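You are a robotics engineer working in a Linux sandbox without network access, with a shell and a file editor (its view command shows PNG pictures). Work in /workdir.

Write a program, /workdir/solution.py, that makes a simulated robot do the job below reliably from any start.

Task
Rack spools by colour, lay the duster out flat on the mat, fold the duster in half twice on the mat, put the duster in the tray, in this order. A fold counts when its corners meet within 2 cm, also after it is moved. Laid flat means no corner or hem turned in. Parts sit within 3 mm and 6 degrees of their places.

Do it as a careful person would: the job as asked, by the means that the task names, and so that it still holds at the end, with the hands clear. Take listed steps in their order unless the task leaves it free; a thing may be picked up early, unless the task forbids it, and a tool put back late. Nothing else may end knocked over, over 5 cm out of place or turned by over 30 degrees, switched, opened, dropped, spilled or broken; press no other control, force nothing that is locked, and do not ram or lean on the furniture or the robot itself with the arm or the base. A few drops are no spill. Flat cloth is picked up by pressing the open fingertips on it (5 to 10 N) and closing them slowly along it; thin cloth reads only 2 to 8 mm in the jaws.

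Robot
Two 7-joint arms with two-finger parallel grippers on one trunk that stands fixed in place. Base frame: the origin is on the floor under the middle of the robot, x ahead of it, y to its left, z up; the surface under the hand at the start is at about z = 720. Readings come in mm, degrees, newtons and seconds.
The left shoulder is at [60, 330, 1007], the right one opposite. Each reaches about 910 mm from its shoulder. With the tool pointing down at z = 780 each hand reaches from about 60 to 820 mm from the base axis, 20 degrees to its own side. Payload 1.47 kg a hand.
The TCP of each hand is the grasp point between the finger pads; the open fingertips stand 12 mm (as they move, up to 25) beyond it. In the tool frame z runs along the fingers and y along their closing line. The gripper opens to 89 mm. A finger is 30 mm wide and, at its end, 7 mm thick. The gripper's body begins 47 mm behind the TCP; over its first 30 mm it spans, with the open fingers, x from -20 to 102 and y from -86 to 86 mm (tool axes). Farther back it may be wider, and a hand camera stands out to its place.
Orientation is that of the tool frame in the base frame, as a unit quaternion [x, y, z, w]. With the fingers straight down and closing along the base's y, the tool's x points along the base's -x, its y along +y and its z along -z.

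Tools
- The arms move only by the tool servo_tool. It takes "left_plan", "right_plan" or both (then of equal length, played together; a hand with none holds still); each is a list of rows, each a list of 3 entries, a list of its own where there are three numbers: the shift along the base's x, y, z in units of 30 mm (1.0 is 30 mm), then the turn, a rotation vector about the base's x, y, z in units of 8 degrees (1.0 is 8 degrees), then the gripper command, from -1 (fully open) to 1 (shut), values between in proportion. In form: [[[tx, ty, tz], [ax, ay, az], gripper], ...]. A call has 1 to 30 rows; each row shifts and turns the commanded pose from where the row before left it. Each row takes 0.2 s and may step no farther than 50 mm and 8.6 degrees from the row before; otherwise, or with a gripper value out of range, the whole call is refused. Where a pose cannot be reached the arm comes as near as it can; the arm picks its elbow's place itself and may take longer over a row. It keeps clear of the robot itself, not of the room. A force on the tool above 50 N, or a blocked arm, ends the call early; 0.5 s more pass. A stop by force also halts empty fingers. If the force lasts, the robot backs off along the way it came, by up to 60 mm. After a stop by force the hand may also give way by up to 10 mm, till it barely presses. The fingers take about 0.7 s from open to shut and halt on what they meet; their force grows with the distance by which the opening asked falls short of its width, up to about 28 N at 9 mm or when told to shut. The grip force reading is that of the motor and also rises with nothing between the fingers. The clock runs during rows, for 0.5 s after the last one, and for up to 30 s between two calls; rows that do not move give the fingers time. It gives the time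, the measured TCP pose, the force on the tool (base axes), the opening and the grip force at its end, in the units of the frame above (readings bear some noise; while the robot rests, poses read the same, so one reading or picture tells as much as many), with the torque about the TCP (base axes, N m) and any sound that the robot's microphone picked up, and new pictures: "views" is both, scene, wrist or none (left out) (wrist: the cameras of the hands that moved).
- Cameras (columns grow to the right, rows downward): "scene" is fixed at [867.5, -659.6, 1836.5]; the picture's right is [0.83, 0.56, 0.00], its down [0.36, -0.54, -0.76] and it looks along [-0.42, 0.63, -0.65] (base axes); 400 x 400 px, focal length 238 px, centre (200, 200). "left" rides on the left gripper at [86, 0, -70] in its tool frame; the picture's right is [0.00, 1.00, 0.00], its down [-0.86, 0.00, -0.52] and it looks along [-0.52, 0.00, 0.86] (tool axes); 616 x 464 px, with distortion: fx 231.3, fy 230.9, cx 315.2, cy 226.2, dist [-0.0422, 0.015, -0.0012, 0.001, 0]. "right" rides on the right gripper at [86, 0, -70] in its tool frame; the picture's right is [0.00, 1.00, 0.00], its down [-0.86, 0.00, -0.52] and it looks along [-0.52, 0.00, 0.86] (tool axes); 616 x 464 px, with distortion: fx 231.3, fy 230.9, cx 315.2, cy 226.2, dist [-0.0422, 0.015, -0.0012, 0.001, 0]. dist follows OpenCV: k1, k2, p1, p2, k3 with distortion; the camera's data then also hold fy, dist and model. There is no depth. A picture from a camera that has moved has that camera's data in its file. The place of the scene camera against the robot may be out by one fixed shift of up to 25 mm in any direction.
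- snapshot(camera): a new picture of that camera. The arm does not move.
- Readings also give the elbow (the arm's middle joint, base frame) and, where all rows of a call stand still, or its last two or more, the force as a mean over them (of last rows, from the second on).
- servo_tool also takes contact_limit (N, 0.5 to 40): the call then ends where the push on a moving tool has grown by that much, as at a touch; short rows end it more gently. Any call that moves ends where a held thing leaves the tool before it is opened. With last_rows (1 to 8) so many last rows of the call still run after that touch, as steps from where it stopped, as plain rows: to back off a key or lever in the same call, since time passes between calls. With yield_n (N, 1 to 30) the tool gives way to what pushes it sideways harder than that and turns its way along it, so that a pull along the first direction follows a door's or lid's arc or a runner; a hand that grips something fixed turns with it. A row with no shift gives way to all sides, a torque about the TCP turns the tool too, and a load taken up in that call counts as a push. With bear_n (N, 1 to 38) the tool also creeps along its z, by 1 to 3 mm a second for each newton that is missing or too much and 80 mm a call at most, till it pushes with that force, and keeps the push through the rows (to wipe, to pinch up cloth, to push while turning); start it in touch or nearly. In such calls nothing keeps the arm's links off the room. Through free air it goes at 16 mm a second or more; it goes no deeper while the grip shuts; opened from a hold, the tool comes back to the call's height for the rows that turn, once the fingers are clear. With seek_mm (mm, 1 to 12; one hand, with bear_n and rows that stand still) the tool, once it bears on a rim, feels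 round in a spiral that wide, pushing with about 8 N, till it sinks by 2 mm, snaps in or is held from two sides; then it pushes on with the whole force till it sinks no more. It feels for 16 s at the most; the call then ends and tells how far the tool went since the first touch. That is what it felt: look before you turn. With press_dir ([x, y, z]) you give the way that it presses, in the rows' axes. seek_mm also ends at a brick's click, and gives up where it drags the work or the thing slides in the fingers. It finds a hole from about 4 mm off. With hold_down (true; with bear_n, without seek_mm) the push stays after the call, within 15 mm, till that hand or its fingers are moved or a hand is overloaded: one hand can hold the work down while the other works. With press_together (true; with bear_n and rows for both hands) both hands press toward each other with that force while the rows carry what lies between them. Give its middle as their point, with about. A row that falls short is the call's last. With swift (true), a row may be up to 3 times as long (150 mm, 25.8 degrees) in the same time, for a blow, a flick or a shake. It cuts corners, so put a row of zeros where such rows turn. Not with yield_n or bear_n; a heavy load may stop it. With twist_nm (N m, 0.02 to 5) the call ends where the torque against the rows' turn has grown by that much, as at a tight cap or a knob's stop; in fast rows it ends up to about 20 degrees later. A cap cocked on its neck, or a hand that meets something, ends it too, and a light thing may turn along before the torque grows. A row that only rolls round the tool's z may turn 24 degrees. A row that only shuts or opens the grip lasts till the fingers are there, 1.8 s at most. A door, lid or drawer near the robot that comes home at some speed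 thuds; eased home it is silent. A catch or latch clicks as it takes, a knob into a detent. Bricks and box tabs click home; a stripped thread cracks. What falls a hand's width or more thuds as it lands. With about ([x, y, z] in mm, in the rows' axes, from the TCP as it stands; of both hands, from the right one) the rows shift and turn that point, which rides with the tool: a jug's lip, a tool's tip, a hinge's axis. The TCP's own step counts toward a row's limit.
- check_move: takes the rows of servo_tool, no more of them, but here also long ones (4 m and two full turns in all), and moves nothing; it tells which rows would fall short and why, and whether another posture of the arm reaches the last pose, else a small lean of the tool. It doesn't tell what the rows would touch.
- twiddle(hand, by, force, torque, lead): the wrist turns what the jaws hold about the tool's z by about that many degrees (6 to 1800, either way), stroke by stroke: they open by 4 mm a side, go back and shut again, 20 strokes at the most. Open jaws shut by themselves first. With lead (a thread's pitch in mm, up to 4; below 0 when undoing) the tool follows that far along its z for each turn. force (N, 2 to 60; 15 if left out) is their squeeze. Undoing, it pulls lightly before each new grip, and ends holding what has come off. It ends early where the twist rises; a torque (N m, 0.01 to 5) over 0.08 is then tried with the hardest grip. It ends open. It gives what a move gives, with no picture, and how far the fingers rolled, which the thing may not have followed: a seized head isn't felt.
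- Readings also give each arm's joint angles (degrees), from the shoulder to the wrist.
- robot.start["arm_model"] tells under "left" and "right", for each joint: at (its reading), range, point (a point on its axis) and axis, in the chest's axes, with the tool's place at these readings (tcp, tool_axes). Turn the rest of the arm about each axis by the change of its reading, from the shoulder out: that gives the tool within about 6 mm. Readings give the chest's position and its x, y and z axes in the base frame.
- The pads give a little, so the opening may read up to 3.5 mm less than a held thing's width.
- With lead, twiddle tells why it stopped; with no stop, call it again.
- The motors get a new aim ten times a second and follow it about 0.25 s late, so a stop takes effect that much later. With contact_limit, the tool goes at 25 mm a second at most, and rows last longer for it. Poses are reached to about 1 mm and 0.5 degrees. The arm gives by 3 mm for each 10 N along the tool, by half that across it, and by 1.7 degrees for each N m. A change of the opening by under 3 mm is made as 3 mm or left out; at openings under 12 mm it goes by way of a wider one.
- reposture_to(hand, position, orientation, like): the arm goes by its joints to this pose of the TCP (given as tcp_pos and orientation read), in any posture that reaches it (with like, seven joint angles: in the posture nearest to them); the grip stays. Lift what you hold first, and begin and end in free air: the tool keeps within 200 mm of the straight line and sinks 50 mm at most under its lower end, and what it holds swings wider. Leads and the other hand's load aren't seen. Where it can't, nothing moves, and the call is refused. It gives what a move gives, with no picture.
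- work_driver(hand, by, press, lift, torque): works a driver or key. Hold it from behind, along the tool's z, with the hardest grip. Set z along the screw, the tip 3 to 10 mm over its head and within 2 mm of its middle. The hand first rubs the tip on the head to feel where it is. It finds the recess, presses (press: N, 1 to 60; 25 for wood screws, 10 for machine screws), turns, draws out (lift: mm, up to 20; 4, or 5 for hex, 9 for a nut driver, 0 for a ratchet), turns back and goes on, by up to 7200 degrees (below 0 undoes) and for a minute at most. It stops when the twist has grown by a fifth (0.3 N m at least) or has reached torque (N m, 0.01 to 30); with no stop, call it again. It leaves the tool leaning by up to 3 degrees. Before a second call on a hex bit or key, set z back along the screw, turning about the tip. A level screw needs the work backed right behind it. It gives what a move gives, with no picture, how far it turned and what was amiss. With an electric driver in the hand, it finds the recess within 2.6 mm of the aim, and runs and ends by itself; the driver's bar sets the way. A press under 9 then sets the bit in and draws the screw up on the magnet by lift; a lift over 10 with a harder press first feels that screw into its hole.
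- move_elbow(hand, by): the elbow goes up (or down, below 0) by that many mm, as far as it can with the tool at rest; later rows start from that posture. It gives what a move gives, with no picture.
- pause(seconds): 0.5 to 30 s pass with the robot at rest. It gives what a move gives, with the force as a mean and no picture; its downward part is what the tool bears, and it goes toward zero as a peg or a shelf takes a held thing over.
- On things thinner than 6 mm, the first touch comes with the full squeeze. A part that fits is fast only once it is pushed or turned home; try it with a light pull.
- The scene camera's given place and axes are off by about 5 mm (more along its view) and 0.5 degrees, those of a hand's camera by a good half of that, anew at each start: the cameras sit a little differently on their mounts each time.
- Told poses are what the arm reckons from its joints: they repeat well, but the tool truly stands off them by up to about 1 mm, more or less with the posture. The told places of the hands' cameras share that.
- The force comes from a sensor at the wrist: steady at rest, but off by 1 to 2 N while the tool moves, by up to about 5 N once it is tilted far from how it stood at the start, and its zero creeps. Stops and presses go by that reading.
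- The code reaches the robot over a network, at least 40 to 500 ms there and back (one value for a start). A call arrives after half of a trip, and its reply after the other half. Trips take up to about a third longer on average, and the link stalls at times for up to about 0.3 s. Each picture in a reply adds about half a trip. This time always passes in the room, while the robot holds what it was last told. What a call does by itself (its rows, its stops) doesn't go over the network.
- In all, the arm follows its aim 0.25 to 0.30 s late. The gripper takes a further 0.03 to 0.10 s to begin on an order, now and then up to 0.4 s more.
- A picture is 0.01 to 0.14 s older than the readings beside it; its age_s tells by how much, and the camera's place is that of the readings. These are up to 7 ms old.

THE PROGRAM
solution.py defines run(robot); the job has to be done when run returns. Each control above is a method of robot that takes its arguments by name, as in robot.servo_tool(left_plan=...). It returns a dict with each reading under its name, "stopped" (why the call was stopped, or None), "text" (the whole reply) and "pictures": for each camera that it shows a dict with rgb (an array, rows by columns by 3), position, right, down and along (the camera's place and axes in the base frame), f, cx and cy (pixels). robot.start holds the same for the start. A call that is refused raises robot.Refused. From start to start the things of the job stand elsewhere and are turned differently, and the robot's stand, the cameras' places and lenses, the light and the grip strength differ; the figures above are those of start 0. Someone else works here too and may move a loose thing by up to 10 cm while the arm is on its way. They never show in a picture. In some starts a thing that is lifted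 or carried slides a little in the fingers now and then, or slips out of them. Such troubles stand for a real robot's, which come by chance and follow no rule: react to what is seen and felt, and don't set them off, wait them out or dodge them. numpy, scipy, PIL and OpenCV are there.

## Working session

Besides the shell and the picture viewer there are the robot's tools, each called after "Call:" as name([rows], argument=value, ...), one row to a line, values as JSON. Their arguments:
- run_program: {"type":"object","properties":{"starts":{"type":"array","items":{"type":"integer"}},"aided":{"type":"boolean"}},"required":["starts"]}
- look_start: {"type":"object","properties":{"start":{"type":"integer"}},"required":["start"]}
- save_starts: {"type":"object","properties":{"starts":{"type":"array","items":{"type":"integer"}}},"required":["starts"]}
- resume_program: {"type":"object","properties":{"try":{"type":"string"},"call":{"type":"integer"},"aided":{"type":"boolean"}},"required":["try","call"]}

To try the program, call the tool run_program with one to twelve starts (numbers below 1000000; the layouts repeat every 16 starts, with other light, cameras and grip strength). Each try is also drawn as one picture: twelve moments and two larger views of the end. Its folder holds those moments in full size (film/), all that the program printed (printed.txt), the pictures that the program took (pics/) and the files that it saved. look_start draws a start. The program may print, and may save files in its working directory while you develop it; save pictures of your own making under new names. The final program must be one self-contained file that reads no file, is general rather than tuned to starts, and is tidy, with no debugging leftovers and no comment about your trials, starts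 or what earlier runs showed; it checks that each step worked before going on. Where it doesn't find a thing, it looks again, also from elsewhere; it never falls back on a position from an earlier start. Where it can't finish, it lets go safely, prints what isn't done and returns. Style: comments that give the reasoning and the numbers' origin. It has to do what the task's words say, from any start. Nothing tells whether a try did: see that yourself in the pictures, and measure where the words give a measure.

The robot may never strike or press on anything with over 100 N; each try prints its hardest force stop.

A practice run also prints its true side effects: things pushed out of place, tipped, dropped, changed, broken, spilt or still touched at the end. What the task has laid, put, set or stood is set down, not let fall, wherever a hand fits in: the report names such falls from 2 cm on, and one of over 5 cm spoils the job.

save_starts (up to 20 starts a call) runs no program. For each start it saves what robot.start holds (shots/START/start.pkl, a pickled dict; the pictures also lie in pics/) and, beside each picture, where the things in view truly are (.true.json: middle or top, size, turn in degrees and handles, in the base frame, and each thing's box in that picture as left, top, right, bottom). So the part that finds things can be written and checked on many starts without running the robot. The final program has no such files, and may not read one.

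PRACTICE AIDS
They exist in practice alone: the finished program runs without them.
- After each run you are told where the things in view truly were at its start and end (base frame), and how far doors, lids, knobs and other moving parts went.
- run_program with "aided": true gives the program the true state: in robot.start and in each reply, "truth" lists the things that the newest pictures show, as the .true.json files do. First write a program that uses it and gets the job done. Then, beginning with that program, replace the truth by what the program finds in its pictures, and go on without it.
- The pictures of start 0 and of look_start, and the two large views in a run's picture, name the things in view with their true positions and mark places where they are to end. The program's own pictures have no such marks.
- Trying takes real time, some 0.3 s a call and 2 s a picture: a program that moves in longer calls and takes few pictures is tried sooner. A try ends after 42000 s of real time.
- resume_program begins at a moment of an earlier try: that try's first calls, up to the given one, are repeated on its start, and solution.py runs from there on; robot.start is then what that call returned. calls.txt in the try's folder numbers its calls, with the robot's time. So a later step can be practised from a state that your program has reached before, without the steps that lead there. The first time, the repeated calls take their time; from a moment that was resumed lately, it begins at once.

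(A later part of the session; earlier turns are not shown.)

Call:
run_program(starts=[44,45,46,47,48,49,50,51,52,53,54,55], aided=true)

```text
start 44: the program ran to its end; ended at 1943 s after 733 calls; force stops 0; side effects: none; picture: runs/090_start44/film.png
truly, at the start (base frame, mm): spool middle [524.0, -502.0, 746.0], turned 170.0 degrees; spool middle [422.0, -362.0, 746.0], turned 12.0 degrees; spool middle [653.0, -490.0, 746.0], turned 109.0 degrees; spool middle [504.0, -366.0, 746.0], turned -61.0 degrees; spool middle [428.0, -486.0, 746.0], turned 125.0 degrees; spool middle [584.0, -378.0, 746.0], turned 11.0 degrees; duster middle [454.0, 280.0, 735.0], its own corners [[513.0, 380.0, 721.0], [459.0, 303.0, 721.0], [409.0, 265.0, 746.0], [532.0, 311.0, 721.0]], 30% lying open; mat top [600.0, -25.0, 723.0], turned -90.0 degrees; duster tray top [730.0, 300.0, 724.0], turned -90.0 degrees; spool rack middle [605.0, -255.0, 749.0], turned -90.0 degrees
truly, at the end (base frame, mm): spool middle [450.0, -256.0, 764.0], turned 169.0 degrees; spool middle [512.0, -255.0, 764.0], turned 12.0 degrees; spool middle [575.0, -255.0, 764.0], turned 109.0 degrees; spool middle [637.0, -255.0, 764.0], turned -62.0 degrees; spool middle [699.0, -255.0, 764.0], turned 126.0 degrees; spool middle [760.0, -255.0, 764.0], turned 13.0 degrees; duster middle [713.0, 306.0, 728.0], its own corners [[656.0, 233.0, 737.0], [662.0, 224.0, 725.0], [663.0, 222.0, 725.0], [662.0, 231.0, 726.0]], 26% lying open; mat top [600.0, -25.0, 723.0], turned -90.0 degrees; duster tray top [730.0, 300.0, 724.0], turned -90.0 degrees; tray middle [730.0, 300.0, 731.0], turned -90.0 degrees; spool rack middle [605.0, -255.0, 749.0], turned -90.0 degrees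; magnifying glass middle [785.0, 622.0, 729.0], turned -70.0 degrees; mug middle [915.0, 592.0, 767.0], turned -50.0 degrees
Done.

start 45: the program ran to its end; ended at 450 s after 183 calls; force stops 0; side effects: none; picture: runs/090_start45/film.png
truly, at the start (base frame, mm): spool middle [540.0, -363.0, 746.0], turned 7.0 degrees; spool middle [358.0, -316.0, 746.0], turned 118.0 degrees; spool middle [572.0, -438.0, 746.0], turned -66.0 degrees; spool middle [498.0, -274.0, 746.0], turned -142.0 degrees; spool middle [447.0, -437.0, 746.0], turned -47.0 degrees; spool middle [586.0, -250.0, 746.0], turned 7.0 degrees; duster middle [414.0, 389.0, 736.0], its own corners [[478.0, 479.0, 721.0], [427.0, 399.0, 721.0], [417.0, 363.0, 734.0], [473.0, 433.0, 721.0]], 29% lying open; mat top [550.0, 75.0, 723.0], turned -90.0 degrees; duster tray top [680.0, 400.0, 724.0], turned -90.0 degrees; tray middle [680.0, 400.0, 731.0], turned -90.0 degrees; spool rack middle [555.0, -155.0, 749.0], turned -90.0 degrees
truly, at the end (base frame, mm): spool middle [399.0, -156.0, 764.0], turned 22.0 degrees; spool middle [460.0, -156.0, 764.0], turned 118.0 degrees; spool middle [522.0, -156.0, 764.0], turned -66.0 degrees; spool middle [585.0, -156.0, 764.0], turned -142.0 degrees; spool middle [647.0, -157.0, 764.0], turned -47.0 degrees; spool middle [708.0, -156.0, 764.0], turned 66.0 degrees; duster middle [668.0, 404.0, 727.0], its own corners [[618.0, 326.0, 734.0], [621.0, 325.0, 734.0], [619.0, 320.0, 730.0], [619.0, 324.0, 728.0]], 27% lying open; mat top [550.0, 75.0, 723.0], turned -90.0 degrees; duster tray top [680.0, 400.0, 724.0], turned -90.0 degrees; tray middle [680.0, 400.0, 731.0], turned -90.0 degrees; spool rack middle [554.0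, -156.0, 749.0], turned -90.0 degrees; magnifying glass middle [735.0, 722.0, 729.0], turned -70.0 degrees; mug middle [865.0, 692.0, 767.0], turned -50.0 degrees
Done.

start 46: the program ran to its end; ended at 2083 s after 811 calls; force stops 0; side effects: none; picture: runs/090_start46/film.png
truly, at the start (base frame, mm): spool middle [627.0, -548.0, 746.0], turned 79.0 degrees; spool middle [446.0, -415.0, 746.0], turned 162.0 degrees; spool middle [702.0, -487.0, 746.0], turned 165.0 degrees; spool middle [541.0, -431.0, 746.0], turned -19.0 degrees; spool middle [522.0, -529.0, 746.0], turned -68.0 degrees; spool middle [669.0, -396.0, 746.0], turned 56.0 degrees; duster middle [467.0, 296.0, 738.0], its own corners [[511.0, 394.0, 721.0], [449.0, 295.0, 721.0], [495.0, 272.0, 721.0], [494.0, 350.0, 722.0]], 27% lying open; mat top [600.0, -75.0, 723.0], turned -90.0 degrees; duster tray top [730.0, 250.0, 724.0], turned -90.0 degrees; spool rack middle [605.0, -305.0, 749.0], turned -90.0 degrees; tray middle [730.0, 250.0, 731.0], turned -90.0 degrees
truly, at the end (base frame, mm): spool middle [451.0, -303.0, 764.0], turned 77.0 degrees; spool middle [513.0, -303.0, 764.0], turned 163.0 degrees; spool middle [574.0, -303.0, 764.0], turned 164.0 degrees; spool middle [637.0, -303.0, 764.0], turned -18.0 degrees; spool middle [699.0, -303.0, 764.0], turned -70.0 degrees; spool middle [761.0, -303.0, 764.0], turned 56.0 degrees; duster middle [550.0, -118.0, 728.0], its own corners [[482.0, -188.0, 728.0], [483.0, -177.0, 724.0], [481.0, -170.0, 726.0], [484.0, -161.0, 726.0]], 27% lying open; mat top [600.0, -75.0, 723.0], turned -90.0 degrees; duster tray top [730.0, 250.0, 724.0], turned -90.0 degrees; spool rack middle [606.0, -303.0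, 749.0], turned -90.0 degrees
Not done: lay the duster flat, fold it twice and put it in the tray

start 47: the program ran to its end; ended at 479 s after 178 calls; force stops 0; side effects: none; picture: runs/090_start47/film.png
truly, at the start (base frame, mm): spool middle [458.0, -488.0, 746.0], turned 79.0 degrees; spool middle [419.0, -404.0, 746.0], turned 165.0 degrees; spool middle [568.0, -450.0, 746.0], turned -171.0 degrees; spool middle [492.0, -329.0, 746.0], turned 93.0 degrees; spool middle [341.0, -398.0, 746.0], turned 22.0 degrees; spool middle [645.0, -333.0, 746.0], turned 13.0 degrees; duster middle [389.0, 299.0, 732.0], its own corners [[390.0, 417.0, 721.0], [367.0, 319.0, 721.0], [354.0, 245.0, 726.0], [460.0, 329.0, 721.0]], 36% lying open; mat top [500.0, -25.0, 723.0], turned -90.0 degrees; duster tray top [630.0, 300.0, 724.0], turned -90.0 degrees; tray middle [630.0, 300.0, 731.0], turned -90.0 degrees; spool rack middle [505.0, -255.0, 749.0], turned -90.0 degrees
truly, at the end (base frame, mm): spool middle [350.0, -256.0, 764.0], turned 79.0 degrees; spool middle [412.0, -256.0, 764.0], turned 167.0 degrees; spool middle [474.0, -256.0, 764.0], turned -168.0 degrees; spool middle [535.0, -256.0, 764.0], turned 170.0 degrees; spool middle [598.0, -256.0, 764.0], turned 20.0 degrees; spool middle [660.0, -256.0, 764.0], turned -34.0 degrees; duster middle [623.0, 299.0, 727.0], its own corners [[570.0, 227.0, 741.0], [570.0, 222.0, 727.0], [581.0, 212.0, 726.0], [580.0, 215.0, 725.0]], 27% lying open; mat top [500.0, -25.0, 723.0], turned -90.0 degrees; duster tray top [630.0, 300.0, 724.0], turned -90.0 degrees; tray middle [630.0, 300.0, 731.0], turned -90.0 degrees; spool rack middle [505.0, -256.0, 749.0], turned -90.0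 degrees; magnifying glass middle [685.0, 622.0, 729.0], turned -70.0 degrees; mug middle [815.0, 592.0, 767.0], turned -50.0 degrees
Done.

start 48: the program ran to its end; ended at 1121 s after 428 calls; force stops 0; side effects: none; picture: runs/090_start48/film.png
truly, at the start (base frame, mm): spool middle [555.0, -374.0, 746.0], turned -101.0 degrees; spool middle [434.0, -334.0, 746.0], turned -98.0 degrees; spool middle [573.0, -455.0, 746.0], turned 7.0 degrees; spool middle [548.0, -297.0, 746.0], turned 128.0 degrees; spool middle [487.0, -427.0, 746.0], turned 179.0 degrees; spool middle [679.0, -333.0, 746.0], turned 95.0 degrees; duster middle [516.0, 349.0, 737.0], its own corners [[547.0, 467.0, 721.0], [516.0, 372.0, 720.0], [438.0, 277.0, 721.0], [550.0, 338.0, 721.0]], 26% lying open; mat top [600.0, 25.0, 723.0], turned -90.0 degrees; duster tray top [730.0, 350.0, 724.0], turned -90.0 degrees; spool rack middle [605.0, -205.0, 749.0], turned -90.0 degrees
truly, at the end (base frame, mm): spool middle [448.0, -205.0, 764.0], turned -49.0 degrees; spool middle [510.0, -205.0, 764.0], turned -98.0 degrees; spool middle [572.0, -205.0, 764.0], turned 8.0 degrees; spool middle [635.0, -204.0, 764.0], turned 172.0 degrees; spool middle [697.0, -205.0, 764.0], turned 179.0 degrees; spool middle [759.0, -204.0, 764.0], turned 94.0 degrees; duster middle [714.0, 363.0, 728.0], its own corners [[657.0, 284.0, 725.0], [656.0, 288.0, 725.0], [653.0, 290.0, 733.0], [662.0, 286.0, 727.0]], 26% lying open; mat top [600.0, 25.0, 723.0], turned -90.0 degrees; duster tray top [730.0, 350.0, 724.0], turned -90.0 degrees; tray middle [730.0, 350.0, 731.0], turned -90.0 degrees; spool rack middle [604.0, -205.0, 749.0], turned -90.0 degrees; magnifying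 glass middle [785.0, 672.0, 729.0], turned -70.0 degrees; mug middle [915.0, 642.0, 767.0], turned -50.0 degrees
Done.

start 49: the program ran to its end; ended at 1839 s after 652 calls; force stops 0; side effects: none; picture: runs/090_start49/film.png
truly, at the start (base frame, mm): spool middle [497.0, -447.0, 746.0], turned 165.0 degrees; spool middle [385.0, -355.0, 746.0], turned -16.0 degrees; spool middle [783.0, -370.0, 746.0], turned -13.0 degrees; spool middle [495.0, -372.0, 746.0], turned -16.0 degrees; spool middle [385.0, -494.0, 746.0], turned 31.0 degrees; spool middle [656.0, -367.0, 746.0], turned 25.0 degrees; duster middle [410.0, 348.0, 737.0], its own corners [[468.0, 441.0, 721.0], [402.0, 365.0, 721.0], [420.0, 306.0, 767.0], [471.0, 401.0, 721.0]], 31% lying open; mat top [550.0, -25.0, 723.0], turned -90.0 degrees; duster tray top [680.0, 300.0, 724.0], turned -90.0 degrees; spool rack middle [555.0, -255.0, 749.0], turned -90.0 degrees; tray middle [680.0, 300.0, 731.0], turned -90.0 degrees
truly, at the end (base frame, mm): spool middle [401.0, -253.0, 764.0], turned 165.0 degrees; spool middle [464.0, -253.0, 764.0], turned -15.0 degrees; spool middle [526.0, -253.0, 764.0], turned -14.0 degrees; spool middle [588.0, -254.0, 764.0], turned 29.0 degrees; spool middle [650.0, -254.0, 764.0], turned 36.0 degrees; spool middle [712.0, -254.0, 764.0], turned 22.0 degrees; duster middle [553.0, 8.0, 724.0], its own corners [[447.0, -119.0, 724.0], [688.0, -102.0, 724.0], [696.0, 152.0, 728.0], [398.0, 141.0, 724.0]], 99% lying open; mat top [550.0, -25.0, 723.0], turned -90.0 degrees; duster tray top [680.0, 300.0, 724.0], turned -90.0 degrees; spool rack middle [557.0, -254.0, 749.0], turned -90.0 degrees; tray middle [680.0, 300.0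, 731.0], turned -90.0 degrees
Not done: lay the duster flat, fold it twice and put it in the tray

start 50: the program ran to its end; ended at 1353 s after 607 calls; force stops 0; side effects: none; picture: runs/090_start50/film.png
truly, at the start (base frame, mm): spool middle [562.0, -565.0, 746.0], turned 124.0 degrees; spool middle [540.0, -404.0, 746.0], turned 77.0 degrees; spool middle [751.0, -514.0, 746.0], turned 25.0 degrees; spool middle [634.0, -402.0, 746.0], turned 117.0 degrees; spool middle [551.0, -484.0, 746.0], turned 31.0 degrees; spool middle [758.0, -404.0, 746.0], turned -158.0 degrees; duster middle [507.0, 302.0, 739.0], its own corners [[547.0, 394.0, 721.0], [494.0, 308.0, 721.0], [549.0, 285.0, 727.0], [549.0, 359.0, 721.0]], 28% lying open; mat top [650.0, -75.0, 723.0], turned -90.0 degrees; duster tray top [780.0, 250.0, 724.0], turned -90.0 degrees; spool rack middle [655.0, -305.0, 749.0], turned -90.0 degrees; tray middle [780.0, 250.0, 731.0], turned -90.0 degrees
truly, at the end (base frame, mm): spool middle [500.0, -306.0, 764.0], turned 124.0 degrees; spool middle [562.0, -306.0, 764.0], turned 133.0 degrees; spool middle [624.0, -305.0, 764.0], turned 25.0 degrees; spool middle [686.0, -306.0, 764.0], turned 118.0 degrees; spool middle [748.0, -305.0, 764.0], turned 62.0 degrees; spool middle [810.0, -305.0, 764.0], turned -157.0 degrees; duster middle [653.0, -74.0, 724.0], its own corners [[508.0, -214.0, 724.0], [521.0, 81.0, 724.0], [797.0, 64.0, 728.0], [769.0, -218.0, 724.0]], 100% lying open; mat top [650.0, -75.0, 723.0], turned -90.0 degrees; duster tray top [780.0, 250.0, 724.0], turned -90.0 degrees; spool rack middle [655.0, -306.0, 749.0], turned -90.0 degrees; tray middle [780.0, 250.0, 731.0], turned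 -90.0 degrees
Not done: lay the duster flat, fold it twice and put it in the tray

start 51: the program ran to its end; ended at 541 s after 210 calls; force stops 0; side effects: none; picture: runs/090_start51/film.png
truly, at the start (base frame, mm): spool middle [563.0, -403.0, 746.0], turned -93.0 degrees; spool middle [347.0, -368.0, 746.0], turned 15.0 degrees; spool middle [748.0, -323.0, 746.0], turned -6.0 degrees; spool middle [472.0, -347.0, 746.0], turned -165.0 degrees; spool middle [420.0, -489.0, 746.0], turned -128.0 degrees; spool middle [665.0, -339.0, 746.0], turned 116.0 degrees; duster middle [406.0, 361.0, 737.0], its own corners [[440.0, 469.0, 721.0], [406.0, 383.0, 720.0], [395.0, 326.0, 755.0], [460.0, 416.0, 721.0]], 24% lying open; mat top [500.0, -25.0, 723.0], turned -90.0 degrees; duster tray top [630.0, 300.0, 724.0], turned -90.0 degrees; tray middle [630.0, 300.0, 731.0], turned -90.0 degrees; blue shorts middle [504.0, -798.0, 740.0], its own corners (two of the hem, then the upper outer ends) [[566.0, -874.0, 751.0], [466.0, -805.0, 721.0], [569.0, -786.0, 722.0], [542.0, -893.0, 730.0]], the middle of its top edge [614.0, -854.0, 723.0], 25% lying open
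truly, at the end (base frame, mm): spool middle [351.0, -255.0, 764.0], turned -93.0 degrees; spool middle [412.0, -255.0, 764.0], turned 15.0 degrees; spool middle [474.0, -255.0, 764.0], turned 39.0 degrees; spool middle [536.0, -256.0, 764.0], turned -165.0 degrees; spool middle [599.0, -255.0, 764.0], turned -128.0 degrees; spool middle [661.0, -255.0, 764.0], turned 161.0 degrees; duster middle [610.0, 313.0, 728.0], its own corners [[548.0, 239.0, 730.0], [550.0, 236.0, 731.0], [557.0, 234.0, 725.0], [556.0, 239.0, 725.0]], 26% lying open; mat top [500.0, -25.0, 723.0], turned -90.0 degrees; duster tray top [630.0, 300.0, 724.0], turned -90.0 degrees; tray middle [630.0, 300.0, 731.0], turned -90.0 degrees; spool rack middle [505.0, -255.0, 749.0], turned -90.0 degrees; magnifying glass middle [685.0, 622.0, 729.0], turned -70.0 degrees; mug middle [815.0, 592.0, 767.0], turned -50.0 degrees
Done.

start 52: the program ran to its end; ended at 1180 s after 520 calls; force stops 0; side effects: none; picture: runs/090_start52/film.png
truly, at the start (base frame, mm): spool middle [510.0, -461.0, 746.0], turned 159.0 degrees; spool middle [386.0, -313.0, 746.0], turned -1.0 degrees; spool middle [672.0, -303.0, 746.0], turned -86.0 degrees; spool middle [484.0, -289.0, 746.0], turned 120.0 degrees; spool middle [366.0, -381.0, 746.0], turned 179.0 degrees; spool middle [589.0, -316.0, 746.0], turned 19.0 degrees; duster middle [408.0, 374.0, 735.0], its own corners [[455.0, 475.0, 721.0], [380.0, 384.0, 721.0], [398.0, 354.0, 762.0], [457.0, 437.0, 721.0]], 29% lying open; mat top [500.0, 25.0, 723.0], turned -90.0 degrees; duster tray top [630.0, 350.0, 724.0], turned -90.0 degrees; tray middle [630.0, 350.0, 731.0], turned -90.0 degrees; spool rack middle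 [505.0, -205.0, 749.0], turned -90.0 degrees
truly, at the end (base frame, mm): spool middle [350.0, -206.0, 764.0], turned 158.0 degrees; spool middle [412.0, -206.0, 764.0], turned -46.0 degrees; spool middle [475.0, -206.0, 764.0], turned -85.0 degrees; spool middle [536.0, -206.0, 764.0], turned 165.0 degrees; spool middle [599.0, -206.0, 764.0], turned 170.0 degrees; spool middle [661.0, -205.0, 764.0], turned 19.0 degrees; duster middle [552.0, 2.0, 726.0], its own corners [[661.0, 161.0, 728.0], [393.0, 104.0, 724.0], [438.0, -134.0, 724.0], [643.0, -63.0, 724.0]], 82% lying open; mat top [500.0, 25.0, 723.0], turned -90.0 degrees; duster tray top [630.0, 350.0, 724.0], turned -90.0 degrees; spool rack middle [505.0, -206.0, 749.0], turned -90.0 degrees; tray middle [630.0, 350.0, 731.0], turned -90.0 degrees
Not done: lay the duster flat, fold it twice and put it in the tray

start 53: the program ran to its end; ended at 2020 s after 758 calls; force stops 0; side effects: none; picture: runs/090_start53/film.png
truly, at the start (base frame, mm): spool middle [522.0, -315.0, 746.0], turned -111.0 degrees; spool middle [424.0, -279.0, 746.0], turned -122.0 degrees; spool middle [685.0, -358.0, 746.0], turned -49.0 degrees; spool middle [543.0, -240.0, 746.0], turned 153.0 degrees; spool middle [435.0, -370.0, 746.0], turned -135.0 degrees; spool middle [701.0, -268.0, 746.0], turned 61.0 degrees; duster middle [481.0, 428.0, 734.0], its own corners [[506.0, 545.0, 721.0], [475.0, 458.0, 720.0], [448.0, 404.0, 741.0], [557.0, 490.0, 721.0]], 31% lying open; mat top [600.0, 75.0, 723.0], turned -90.0 degrees; duster tray top [730.0, 400.0, 724.0], turned -90.0 degrees; blue shorts middle [604.0, -698.0, 740.0], its own corners (two of the hem, then the upper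 outer ends) [[666.0, -774.0, 751.0], [566.0, -705.0, 721.0], [669.0, -686.0, 722.0], [642.0, -793.0, 730.0]], the middle of its top edge [714.0, -754.0, 723.0], 25% lying open
truly, at the end (base frame, mm): spool middle [447.0, -153.0, 764.0], turned -111.0 degrees; spool middle [509.0, -153.0, 764.0], turned -122.0 degrees; spool middle [572.0, -153.0, 764.0], turned -48.0 degrees; spool middle [634.0, -153.0, 764.0], turned 124.0 degrees; spool middle [696.0, -153.0, 764.0], turned -135.0 degrees; spool middle [758.0, -153.0, 764.0], turned 61.0 degrees; duster middle [487.0, 207.0, 742.0], its own corners [[486.0, 241.0, 724.0], [535.0, 195.0, 724.0], [565.0, 238.0, 724.0], [521.0, 202.0, 725.0]], 18% lying open; mat top [600.0, 75.0, 723.0], turned -90.0 degrees; duster tray top [730.0, 400.0, 724.0], turned -90.0 degrees; tray middle [730.0, 400.0, 731.0], turned -90.0 degrees; spool rack middle [603.0, -153.0, 749.0], turned -90.0 degrees
Not done: lay the duster flat, fold it twice and put it in the tray

start 54: the program ran to its end; ended at 471 s after 176 calls; force stops 0; side effects: none; picture: runs/090_start54/film.png
truly, at the start (base frame, mm): spool middle [538.0, -297.0, 746.0], turned 76.0 degrees; spool middle [386.0, -131.0, 746.0], turned 117.0 degrees; spool middle [701.0, -138.0, 746.0], turned -4.0 degrees; spool middle [538.0, -93.0, 746.0], turned -4.0 degrees; spool middle [434.0, -238.0, 746.0], turned 172.0 degrees; spool middle [615.0, -104.0, 746.0], turned -5.0 degrees; duster middle [411.0, 517.0, 736.0], its own corners [[448.0, 635.0, 721.0], [405.0, 545.0, 721.0], [372.0, 500.0, 722.0], [468.0, 520.0, 721.0]], 27% lying open; mat top [550.0, 225.0, 723.0], turned -90.0 degrees; duster tray top [680.0,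 550.0, 724.0], turned -90.0 degrees; spool rack middle [555.0, -5.0, 749.0], turned -90.0 degrees; tray middle [680.0, 550.0, 731.0], turned -90.0 degrees
truly, at the end (base frame, mm): spool middle [402.0, -5.0, 764.0], turned 76.0 degrees; spool middle [463.0, -5.0, 764.0], turned 117.0 degrees; spool middle [525.0, -5.0, 764.0], turned -4.0 degrees; spool middle [588.0, -4.0, 764.0], turned -5.0 degrees; spool middle [650.0, -5.0, 764.0], turned 172.0 degrees; spool middle [712.0, -5.0, 764.0], turned -5.0 degrees; duster middle [664.0, 558.0, 727.0], its own corners [[613.0, 493.0, 743.0], [609.0, 485.0, 735.0], [610.0, 477.0, 726.0], [612.0, 479.0, 725.0]], 26% lying open; mat top [550.0, 225.0, 723.0], turned -90.0 degrees; duster tray top [680.0, 550.0, 724.0], turned -90.0 degrees; tray middle [680.0, 550.0, 731.0], turned -90.0 degrees; magnifying glass middle [735.0, 872.0, 729.0], turned -70.0 degrees; mug middle [865.0, 842.0, 767.0], turned -50.0 degrees; spool rack middle [557.0, -5.0, 749.0], turned -90.0 degrees; blue shorts middle [554.0, -548.0, 740.0], its own corners (two of the hem, then the upper outer ends) [[616.0, -624.0, 751.0], [516.0, -555.0, 721.0], [619.0, -536.0, 722.0], [592.0, -643.0, 730.0]], the middle of its top edge [664.0, -604.0, 723.0], 25% lying open
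Done.

start 55: the program ran to its end; ended at 552 s after 203 calls; force stops 0; side effects: none; picture: runs/090_start55/film.png
truly, at the start (base frame, mm): spool middle [483.0, -452.0, 746.0], turned 108.0 degrees; spool middle [353.0, -293.0, 746.0], turned 57.0 degrees; spool middle [713.0, -294.0, 746.0], turned 6.0 degrees; spool middle [509.0, -341.0, 746.0], turned 80.0 degrees; spool middle [339.0, -384.0, 746.0], turned -34.0 degrees; spool middle [633.0, -335.0, 746.0], turned -97.0 degrees; duster middle [392.0, 336.0, 736.0], its own corners [[381.0, 451.0, 721.0], [368.0, 342.0, 721.0], [392.0, 291.0, 771.0], [406.0, 389.0, 721.0]], 31% lying open; mat top [500.0, 25.0, 723.0], turned -90.0 degrees; duster tray top [630.0, 350.0, 724.0], turned -90.0 degrees; tray middle [630.0, 350.0, 731.0], turned -90.0 degrees; spool rack middle [505.0, -205.0, 749.0], turned -90.0 degrees
truly, at the end (base frame, mm): spool middle [348.0, -207.0, 764.0], turned 105.0 degrees; spool middle [410.0, -207.0, 764.0], turned 57.0 degrees; spool middle [472.0, -207.0, 764.0], turned 7.0 degrees; spool middle [534.0, -206.0, 764.0], turned 80.0 degrees; spool middle [596.0, -206.0, 764.0], turned -34.0 degrees; spool middle [658.0, -205.0, 764.0], turned -97.0 degrees; duster middle [610.0, 365.0, 727.0], its own corners [[539.0, 302.0, 729.0], [541.0, 296.0, 727.0], [546.0, 294.0, 726.0], [546.0, 296.0, 725.0]], 27% lying open; mat top [500.0, 25.0, 723.0], turned -90.0 degrees; duster tray top [630.0, 350.0, 724.0], turned -90.0 degrees; tray middle [630.0, 350.0, 731.0], turned -90.0 degrees; spool rack middle [503.0, -206.0, 749.0], turned -90.0 degrees; magnifying glass middle [685.0, 672.0, 729.0], turned -70.0 degrees; mug middle [815.0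, 642.0, 767.0], turned -50.0 degrees
Done.
```

```bash
cd /workdir; python3 dev/sm.py 090 | cut -c1-420
```

```text
== 44: SPOOLS True
  @69 .3 g1.9 len363 g3.7 span386 tri@101 adv65 g1.9 @128=.83/f67 p13 @137=1.0/f2 FLAT g2.5/2.5 F1@146(271x152) pk@153=18 [10 0][2.1 7.9] g12.7 pk@163=28 pk@174=28 [23 0][7 8.5] X(corners do not meet)
  @181 .27 g2.8 len233 g2.8 len279 g13.9 len323 g12.4 span376 len316 g2.5 len351 g13.6 span375 tri@269 adv0 adv42 g0.3 g1.9 !294 stopped in row 4 (right hand): the held thing left the X(stopped in row 4 (right hand): h) ~295 L 51 -33
  @305 .64 g12.1 len342 g11.2 span385 tri@337 adv18 adv54 g1.6 !358 stopped in row 8 (right hand): the held thing left the ~365 L 47 1 ~365 R 47 1 ~366 R 1 0 ~369 L 18 -6 X(a hand has no room for its move) ~370 L 19 -5 ~370 L 19 -7
  @377 .39 g0.0 g2.8 len345 g1.9 span382 tri@414 adv8 adv45 g1.9 !435 stopped in row 11 (right hand): the held thing left the @448=.5/f76 X(duster does not come flat)
  @455 .5 g3.1 len329 g2.5 span366 len332 g0.0 g2.5 len337 g2.5 span361 tri@524 adv57 g0.0 g2.5 ~554 L 24 2 ~555 R 3 1 ~556 L 2 2 ~556 R 2 2 @557=.81/f28 p13 @566=.86/f46 p02 @575=.98/f7 p13 @584=.96/f49 X(duster does not come flat)
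  @592 .96 g6.5 len350 g2.5 span390 tri@624 adv47 adv49 g2.8 @658=.85/f39 p13 @667=.9/f31 p13 @676=.97/f14 p02 ~682 R 9 5 ~683 R 4 4 ~684 R 4 4 @685=.98/f8 p13 @694=1.0/f4 FLAT g2.5/2.5 F1@703(292x139) pk@710=16 [0 0][3.6 3.1] g3.1 pk@720=17 pk@731=18 [10 0][1 2] DUSTER True
== 45: SPOOLS True
  @76 .29 g2.0 len381 g2.0 span394 tri@108 adv59 g2.9 @135=.87/f45 p13 @144=1.0/f4 FLAT g2.4/2.4 F1@153(270x152) pk@160=14 [0 0][4.5 2.5] g6.4 pk@170=7 pk@181=7 [4 0][2.2 0.8] DUSTER True
== 46: SPOOLS True
  @81 .27 g2.0 len358 g14.4 g2.4 span368 len354 g2.4 len367 !145 stopped in row 2 (right hand): the held thing left the g2.0 span398 tri@156 adv35 adv72 g3.6 @191=.76/f33 p13 @200=.89/f45 p02 @209=.91/f40 p13 @218=.95/f61 X(duster does not come flat)
  @226 .95 * relay g2.4 g2.4 @251=.87/f57 p13 @260=1.0/f2 FLAT g2.4/2.4 F1@269(275x149) pk@276=12 [6 0][1.6 0.8] g2.8 pk@286=18 pk@297=19 [19 2][2.8 1.3] X(corners do not meet)
  @304 .26 g2.4 len335 g2.0 len377 g2.8 span395 tri@345 adv51 g2.0 @373=.84/f80 p13 @382=.97/f8 p02 @391=.95/f5 p13 @400=.97/f3 p12 @409=.99/f3 p03 @418=.99/f6 p13 @427=1.0/f5 p02 @436=1.0/f4 FLAT g2.4/2.0 F1@445(269x151) pk@452=34 [4 0][1.3 4.3] g6.8 pk@462=25 pk@473=26 [18 0][2 6.1] X(corners do not meet)
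  @480 .27 g2.0 len301 g2.4 len273 g12.4 !517 stopped in row 28 (left hand): the held thing left the X(stopped in row 28 (left hand): h)
  @525 .21 g6.4 len253 g6.0 len224 g1.6 len272 g2.0 len339 g2.0 span371 len350 g1.2 g2.4 len326 g2.0 span358 X(duster stays bunched)
  @642 .32 g3.2 len249 g2.0 len262 g2.0 len338 g2.8 span370 len363 g2.4 len336 !727 stopped in row 2 (right hand): the held thing left the g2.4 span360 tri@738 adv45 adv45 g2.0 @773=.77/f46 p13 @782=.97/f12 p02 @791=1.0/f3 FLAT g2.4/2.0 F1@800(274x151) pk@807=27 [35 4][-1.2 3.6] X(corners do not meet)
== 47: SPOOLS True
  @70 .36 g1.9 len381 g10.1 span399 tri@102 adv62 g2.4 @130=.88/f60 p13 @139=1.0/f3 FLAT g2.4/2.4 F1@148(272x153) pk@155=16 [4 0][2.2 4 ] g2.9 pk@165=23 pk@176=24 [15 0][2.6 4.9] DUSTER True
== 48: SPOOLS True
  @69 .26 g3.1 len316 g2.8 span339 len342 g2.5 len376 g2.8 span392 tri@133 adv48 adv54 g1.9 @167=.8/f42 p13 @176=.92/f14 p03 ~179 R 30 8 ~180 R 7 7 ~181 R 5 5 @185=.98/f4 FLAT g2.5/2.5 F1@194(289x158) X(first fold is askew)
  @205 .54 g2.8 len337 g0.9 g2.8 len366 g2.5 span377 len370 g4.0 len358 g2.8 span388 tri@283 adv57 g2.8 @311=.74/f46 p13 @320=.93/f46 p02 @329=.92/f43 p13 @338=.96/f5 p02 @347=.96/f43 X(duster does not come flat)
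  @355 .96 * relay g1.9 g2.5 @380=.86/f53 p13 @389=1.0/f5 FLAT g2.5/2.5 F1@398(270x149) pk@405=13 [0 0][3.6 1.7] g3.1 pk@415=11 pk@426=12 [0 0][2.3 4.3] DUSTER True
== 49: SPOOLS True
  @85 .31 g8.8 len147 g0.7 g3.2 len303 g2.3 span327 len313 g0.0 g10.4 len337 g2.3 span381 tri@169 adv56 g0.0 g3.6 @202=.86/f48 p13 @211=.9/f20 p02 @220=.94/f17 p13 @229=.94/f19 X(duster does not come flat)
  @237 .94 g2.3 len376 g2.0 span395 tri@269 adv37 adv64 g2.0 @303=.87/f35 p13 @312=1.0/f13 p02 @321=1.0/f15 p13 @330=1.0/f13 X(duster does not come flat)
  @338 1.0 * relay g2.3 g1.6 @363=.88/f43 p13 @372=.99/f22 p13 @381=.98/f26 p13 @390=.98/f26 X(duster does not come flat)
  @398 .98 g5.6 len356 g13.7 span389 tri@430 adv45 adv71 g3.2 @464=.67/f50 p13 @473=.91/f35 p02 @482=.92/f27 p13 @491=.92/f27 p02 @500=.93/f22 X(duster does not come flat)
  @508 .93 * relay g2.0 g2.0 @534=.89/f53 p13 @543=.93/f59 p13 @552=.96/f46 p02 @561=.95/f48 X(duster does not come flat)
  @569 .95 g2.0 len353 g2.3 span401 tri@594 adv54 g4.3 @621=.78/f59 p13 @630=.97/f18 p02 @639=.97/f17 p13 @648=.99/f18 X(duster does not come flat)
== 50: SPOOLS True
  @69 .28 g2.4 len348 g12.7 span367 len357 g2.9 len358 g2.9 span392 tri@133 adv50 adv59 g2.9 @168=.73/f46 p13 @177=.96/f13 p02 @186=.98/f11 p13 ~192 R 16 7 ~193 R 7 7 ~194 R 6 6 @195=1.0/f13 X(duster does not come flat)
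  @203 1.0 * relay g2.9 g1.9 @228=.86/f27 p13 @237=.96/f12 p02 ~240 R 30 7 ~241 R 8 8 ~242 R 5 5 ~243 R 5 5 ~244 R 5 5 ~245 R 5 5 @246=.99/f14 p13 ~251 R 6 6 ~252 R 6 6 ~253 R 5 5 ~254 R 5 5 @255=.97/f15 X(duster does not come flat)
  @263 .97 g2.4 len367 g2.9 span400 tri@295 adv27 adv32 adv37 g2.9 @336=.68/f58 p03 ~339 R 19 7 ~340 R 7 7 ~341 R 5 5 @345=.77/f46 p13 @354=.93/f21 p02 ~359 R 15 8 ~360 R 8 6 ~361 R 5 5 ~362 R 5 5 @363=.96/f18 p13 ~367 R 8 8 ~368 R 5 5 ~369 R 5 5 ~370 R 6 6 ~371 R 4 4 @372=.98/f15 p02 ~375 R 31 7 ~376 R 7 7 ~377 R 5 5 ~378 R 4 4 ~379 R 5 5 ~380 R 4 4 @381=.98/f16 X(duster does not come flat)
  @389 .98 * relay g2.4 g1.9 @414=.87/f36 p13 @423=1.0/f16 p02 ~429 R 9 6 ~430 R 5 5 ~431 R 5 5 @432=1.0/f15 p13 @441=.96/f13 X(duster does not come flat)
  @449 .96 g2.9 len377 g2.9 span394 tri@481 adv21 adv52 g2.9 @516=.77/f82 p13 @525=.98/f12 p02 ~528 R 31 7 ~529 R 7 7 ~530 R 5 5 ~531 R 5 5 ~532 R 5 5 ~533 R 5 5 @534=.98/f10 p13 @543=1.0/f12 X(duster does not come flat)
  @551 1.0 * relay g1.9 g2.4 @576=.85/f48 p13 @585=1.0/f12 p02 ~591 R 9 5 ~592 R 5 5 ~593 R 5 5 @594=1.0/f10 p13 @603=1.0/f10 X(duster does not come flat)
== 51: SPOOLS True
  @69 .24 g2.0 len383 g2.3 span398 tri@101 adv46 adv82 g3.6 @135=.85/f75 p13 @144=.89/f69 p13 @153=.99/f16 p02 @162=.99/f16 p13 @171=1.0/f4 FLAT g2.3/2.3 F1@180(271x152) pk@187=19 [0 0][3.7 6.5] g3.6 pk@197=11 pk@208=11 [2 0][2.8 4.1] DUSTER True
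== 52: SPOOLS True
  @69 .29 g1.9 len379 g2.6 span391 tri@101 adv45 adv89 g2.9 @137=.88/f70 p13 @146=1.0/f11 p02 @155=1.0/f10 p13 @164=1.0/f9 X(duster does not come flat)
  @172 1.0 * relay g1.9 g1.9 @197=.92/f52 p13 @206=.97/f52 p13 @215=.98/f47 p02 @224=.97/f50 X(duster does not come flat)
  @232 .97 g2.6 len383 !248 stopped in row 2 (right hand): the held thing left the g1.9 span398 tri@259 adv44 adv48 g1.9 ~291 L 28 6 ~292 R 7 5 ~293 L 6 6 ~293 R 6 6 @293=.67/f55 p13 @302=.87/f44 p02 ~307 R 11 6 ~308 R 5 5 ~309 R 5 5 ~310 R 4 4 @311=.88/f44 p13 @320=.95/f44 X(duster does not come flat)
  @329 .95 * relay g1.9 g1.9 ~348 L 49 2 ~348 R 49 2 ~349 R 3 2 ~352 L 19 -5 X(a hand has no room for its move) ~353 L 22 -3 ~353 L 22 -4
  @360 .8 g3.2 len373 g3.2 span387 tri@385 adv43 adv57 g1.9 @419=.78/f52 p13 @428=.87/f37 p02 @437=.91/f53 p13 @447=.96/f43 X(duster does not come flat)
  @455 .96 * relay g1.9 g1.9 @480=.75/f67 p13 @489=.76/f69 p13 @498=.92/f47 p02 ~504 R 9 6 ~505 R 5 5 ~506 R 4 4 @507=.91/f48 p13 @516=.82/f50 X(duster does not come flat)
== 53: SPOOLS True
  @68 .31 g2.0 len346 g2.6 span395 tri@100 adv21 adv41 g2.0 @134=.6/f54 p13 ~140 R 15 8 ~141 R 7 7 @143=.91/f37 p02 ~149 R 18 8 ~150 R 7 7 ~151 R 7 7 @152=.96/f6 p13 @161=.98/f3 FLAT g2.3/2.3 F1@170(262x152) pk@177=32 [7 4][-2.2 4.7] g3.6 pk@187=28 pk@198=27 [26 0][7.8 3.6] X(corners do not meet)
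  @205 .26 g2.3 len311 g2.6 len321 !237 stopped in row 2 (right hand): the held thing left the g2.0 span356 len322 g2.0 len351 g2.6 span384 tri@280 adv33 adv38 g2.6 @315=.78/f62 p13 @324=1.0/f4 FLAT g2.3/2.6 F1@333(283x141) pk@340=44 [15 9][0 10.9] X(corners do not meet)
  @348 .27 g2.3 len284 g2.3 len305 g2.6 span332 len311 g3.6 len349 g2.3 span381 tri@421 adv52 g2.3 ~434 L 26 7 ~434 R 26 7 ~442 L 40 -3 X(a hand has no room for its move)
  @453 .59 g2.0 len379 g2.6 span396 tri@485 adv55 g2.3 @513=.8/f46 p13 @522=1.0/f2 FLAT g2.3/2.3 F1@531(252x151) X(first fold is askew)
  @541 .5 g2.6 len354 g2.3 len362 g4.0 span396 tri@581 adv49 adv86 g2.0 @616=.84/f49 p13 @625=.92/f19 p02 @634=.98/f15 p13 @643=1.0/f3 FLAT g2.3/2.3 F1@652(251x151) X(first fold is askew)
  @662 .5 g2.0 len287 g3.6 len336 g2.6 span364 len335 g2.0 len372 !725 stopped in row 2 (right hand): the held thing left the g2.0 span391 tri@736 adv57 g3.3 !750 stopped in row 12 (right hand): the held thing left the X(duster slipped)
== 54: SPOOLS True
  @68 .27 g2.3 len372 g2.3 span390 tri@100 adv51 g2.0 @128=.8/f55 p13 @137=1.0/f2 FLAT g2.3/2.0 F1@146(273x149) pk@153=31 [2 0][-2.5 1.5] g3.2 pk@163=24 pk@174=24 [11 0][0.7 2.9] DUSTER True
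== 55: SPOOLS True
  @70 .31 g2.5 len365 !94 stopped in row 2 (right hand): the held thing left the t g2.5 span380 tri@105 adv22 adv26 adv37 g1.6 @146=.88/f40 p13 @155=.88/f39 p13 @164=1.0/f3 FLAT g2.5/2.5 F1@173(270x153) pk@180=13 [0 0][3.5 6 ] g3.7 pk@190=10 pk@201=11 [0 0][2.3 4.5] DUSTER True
```

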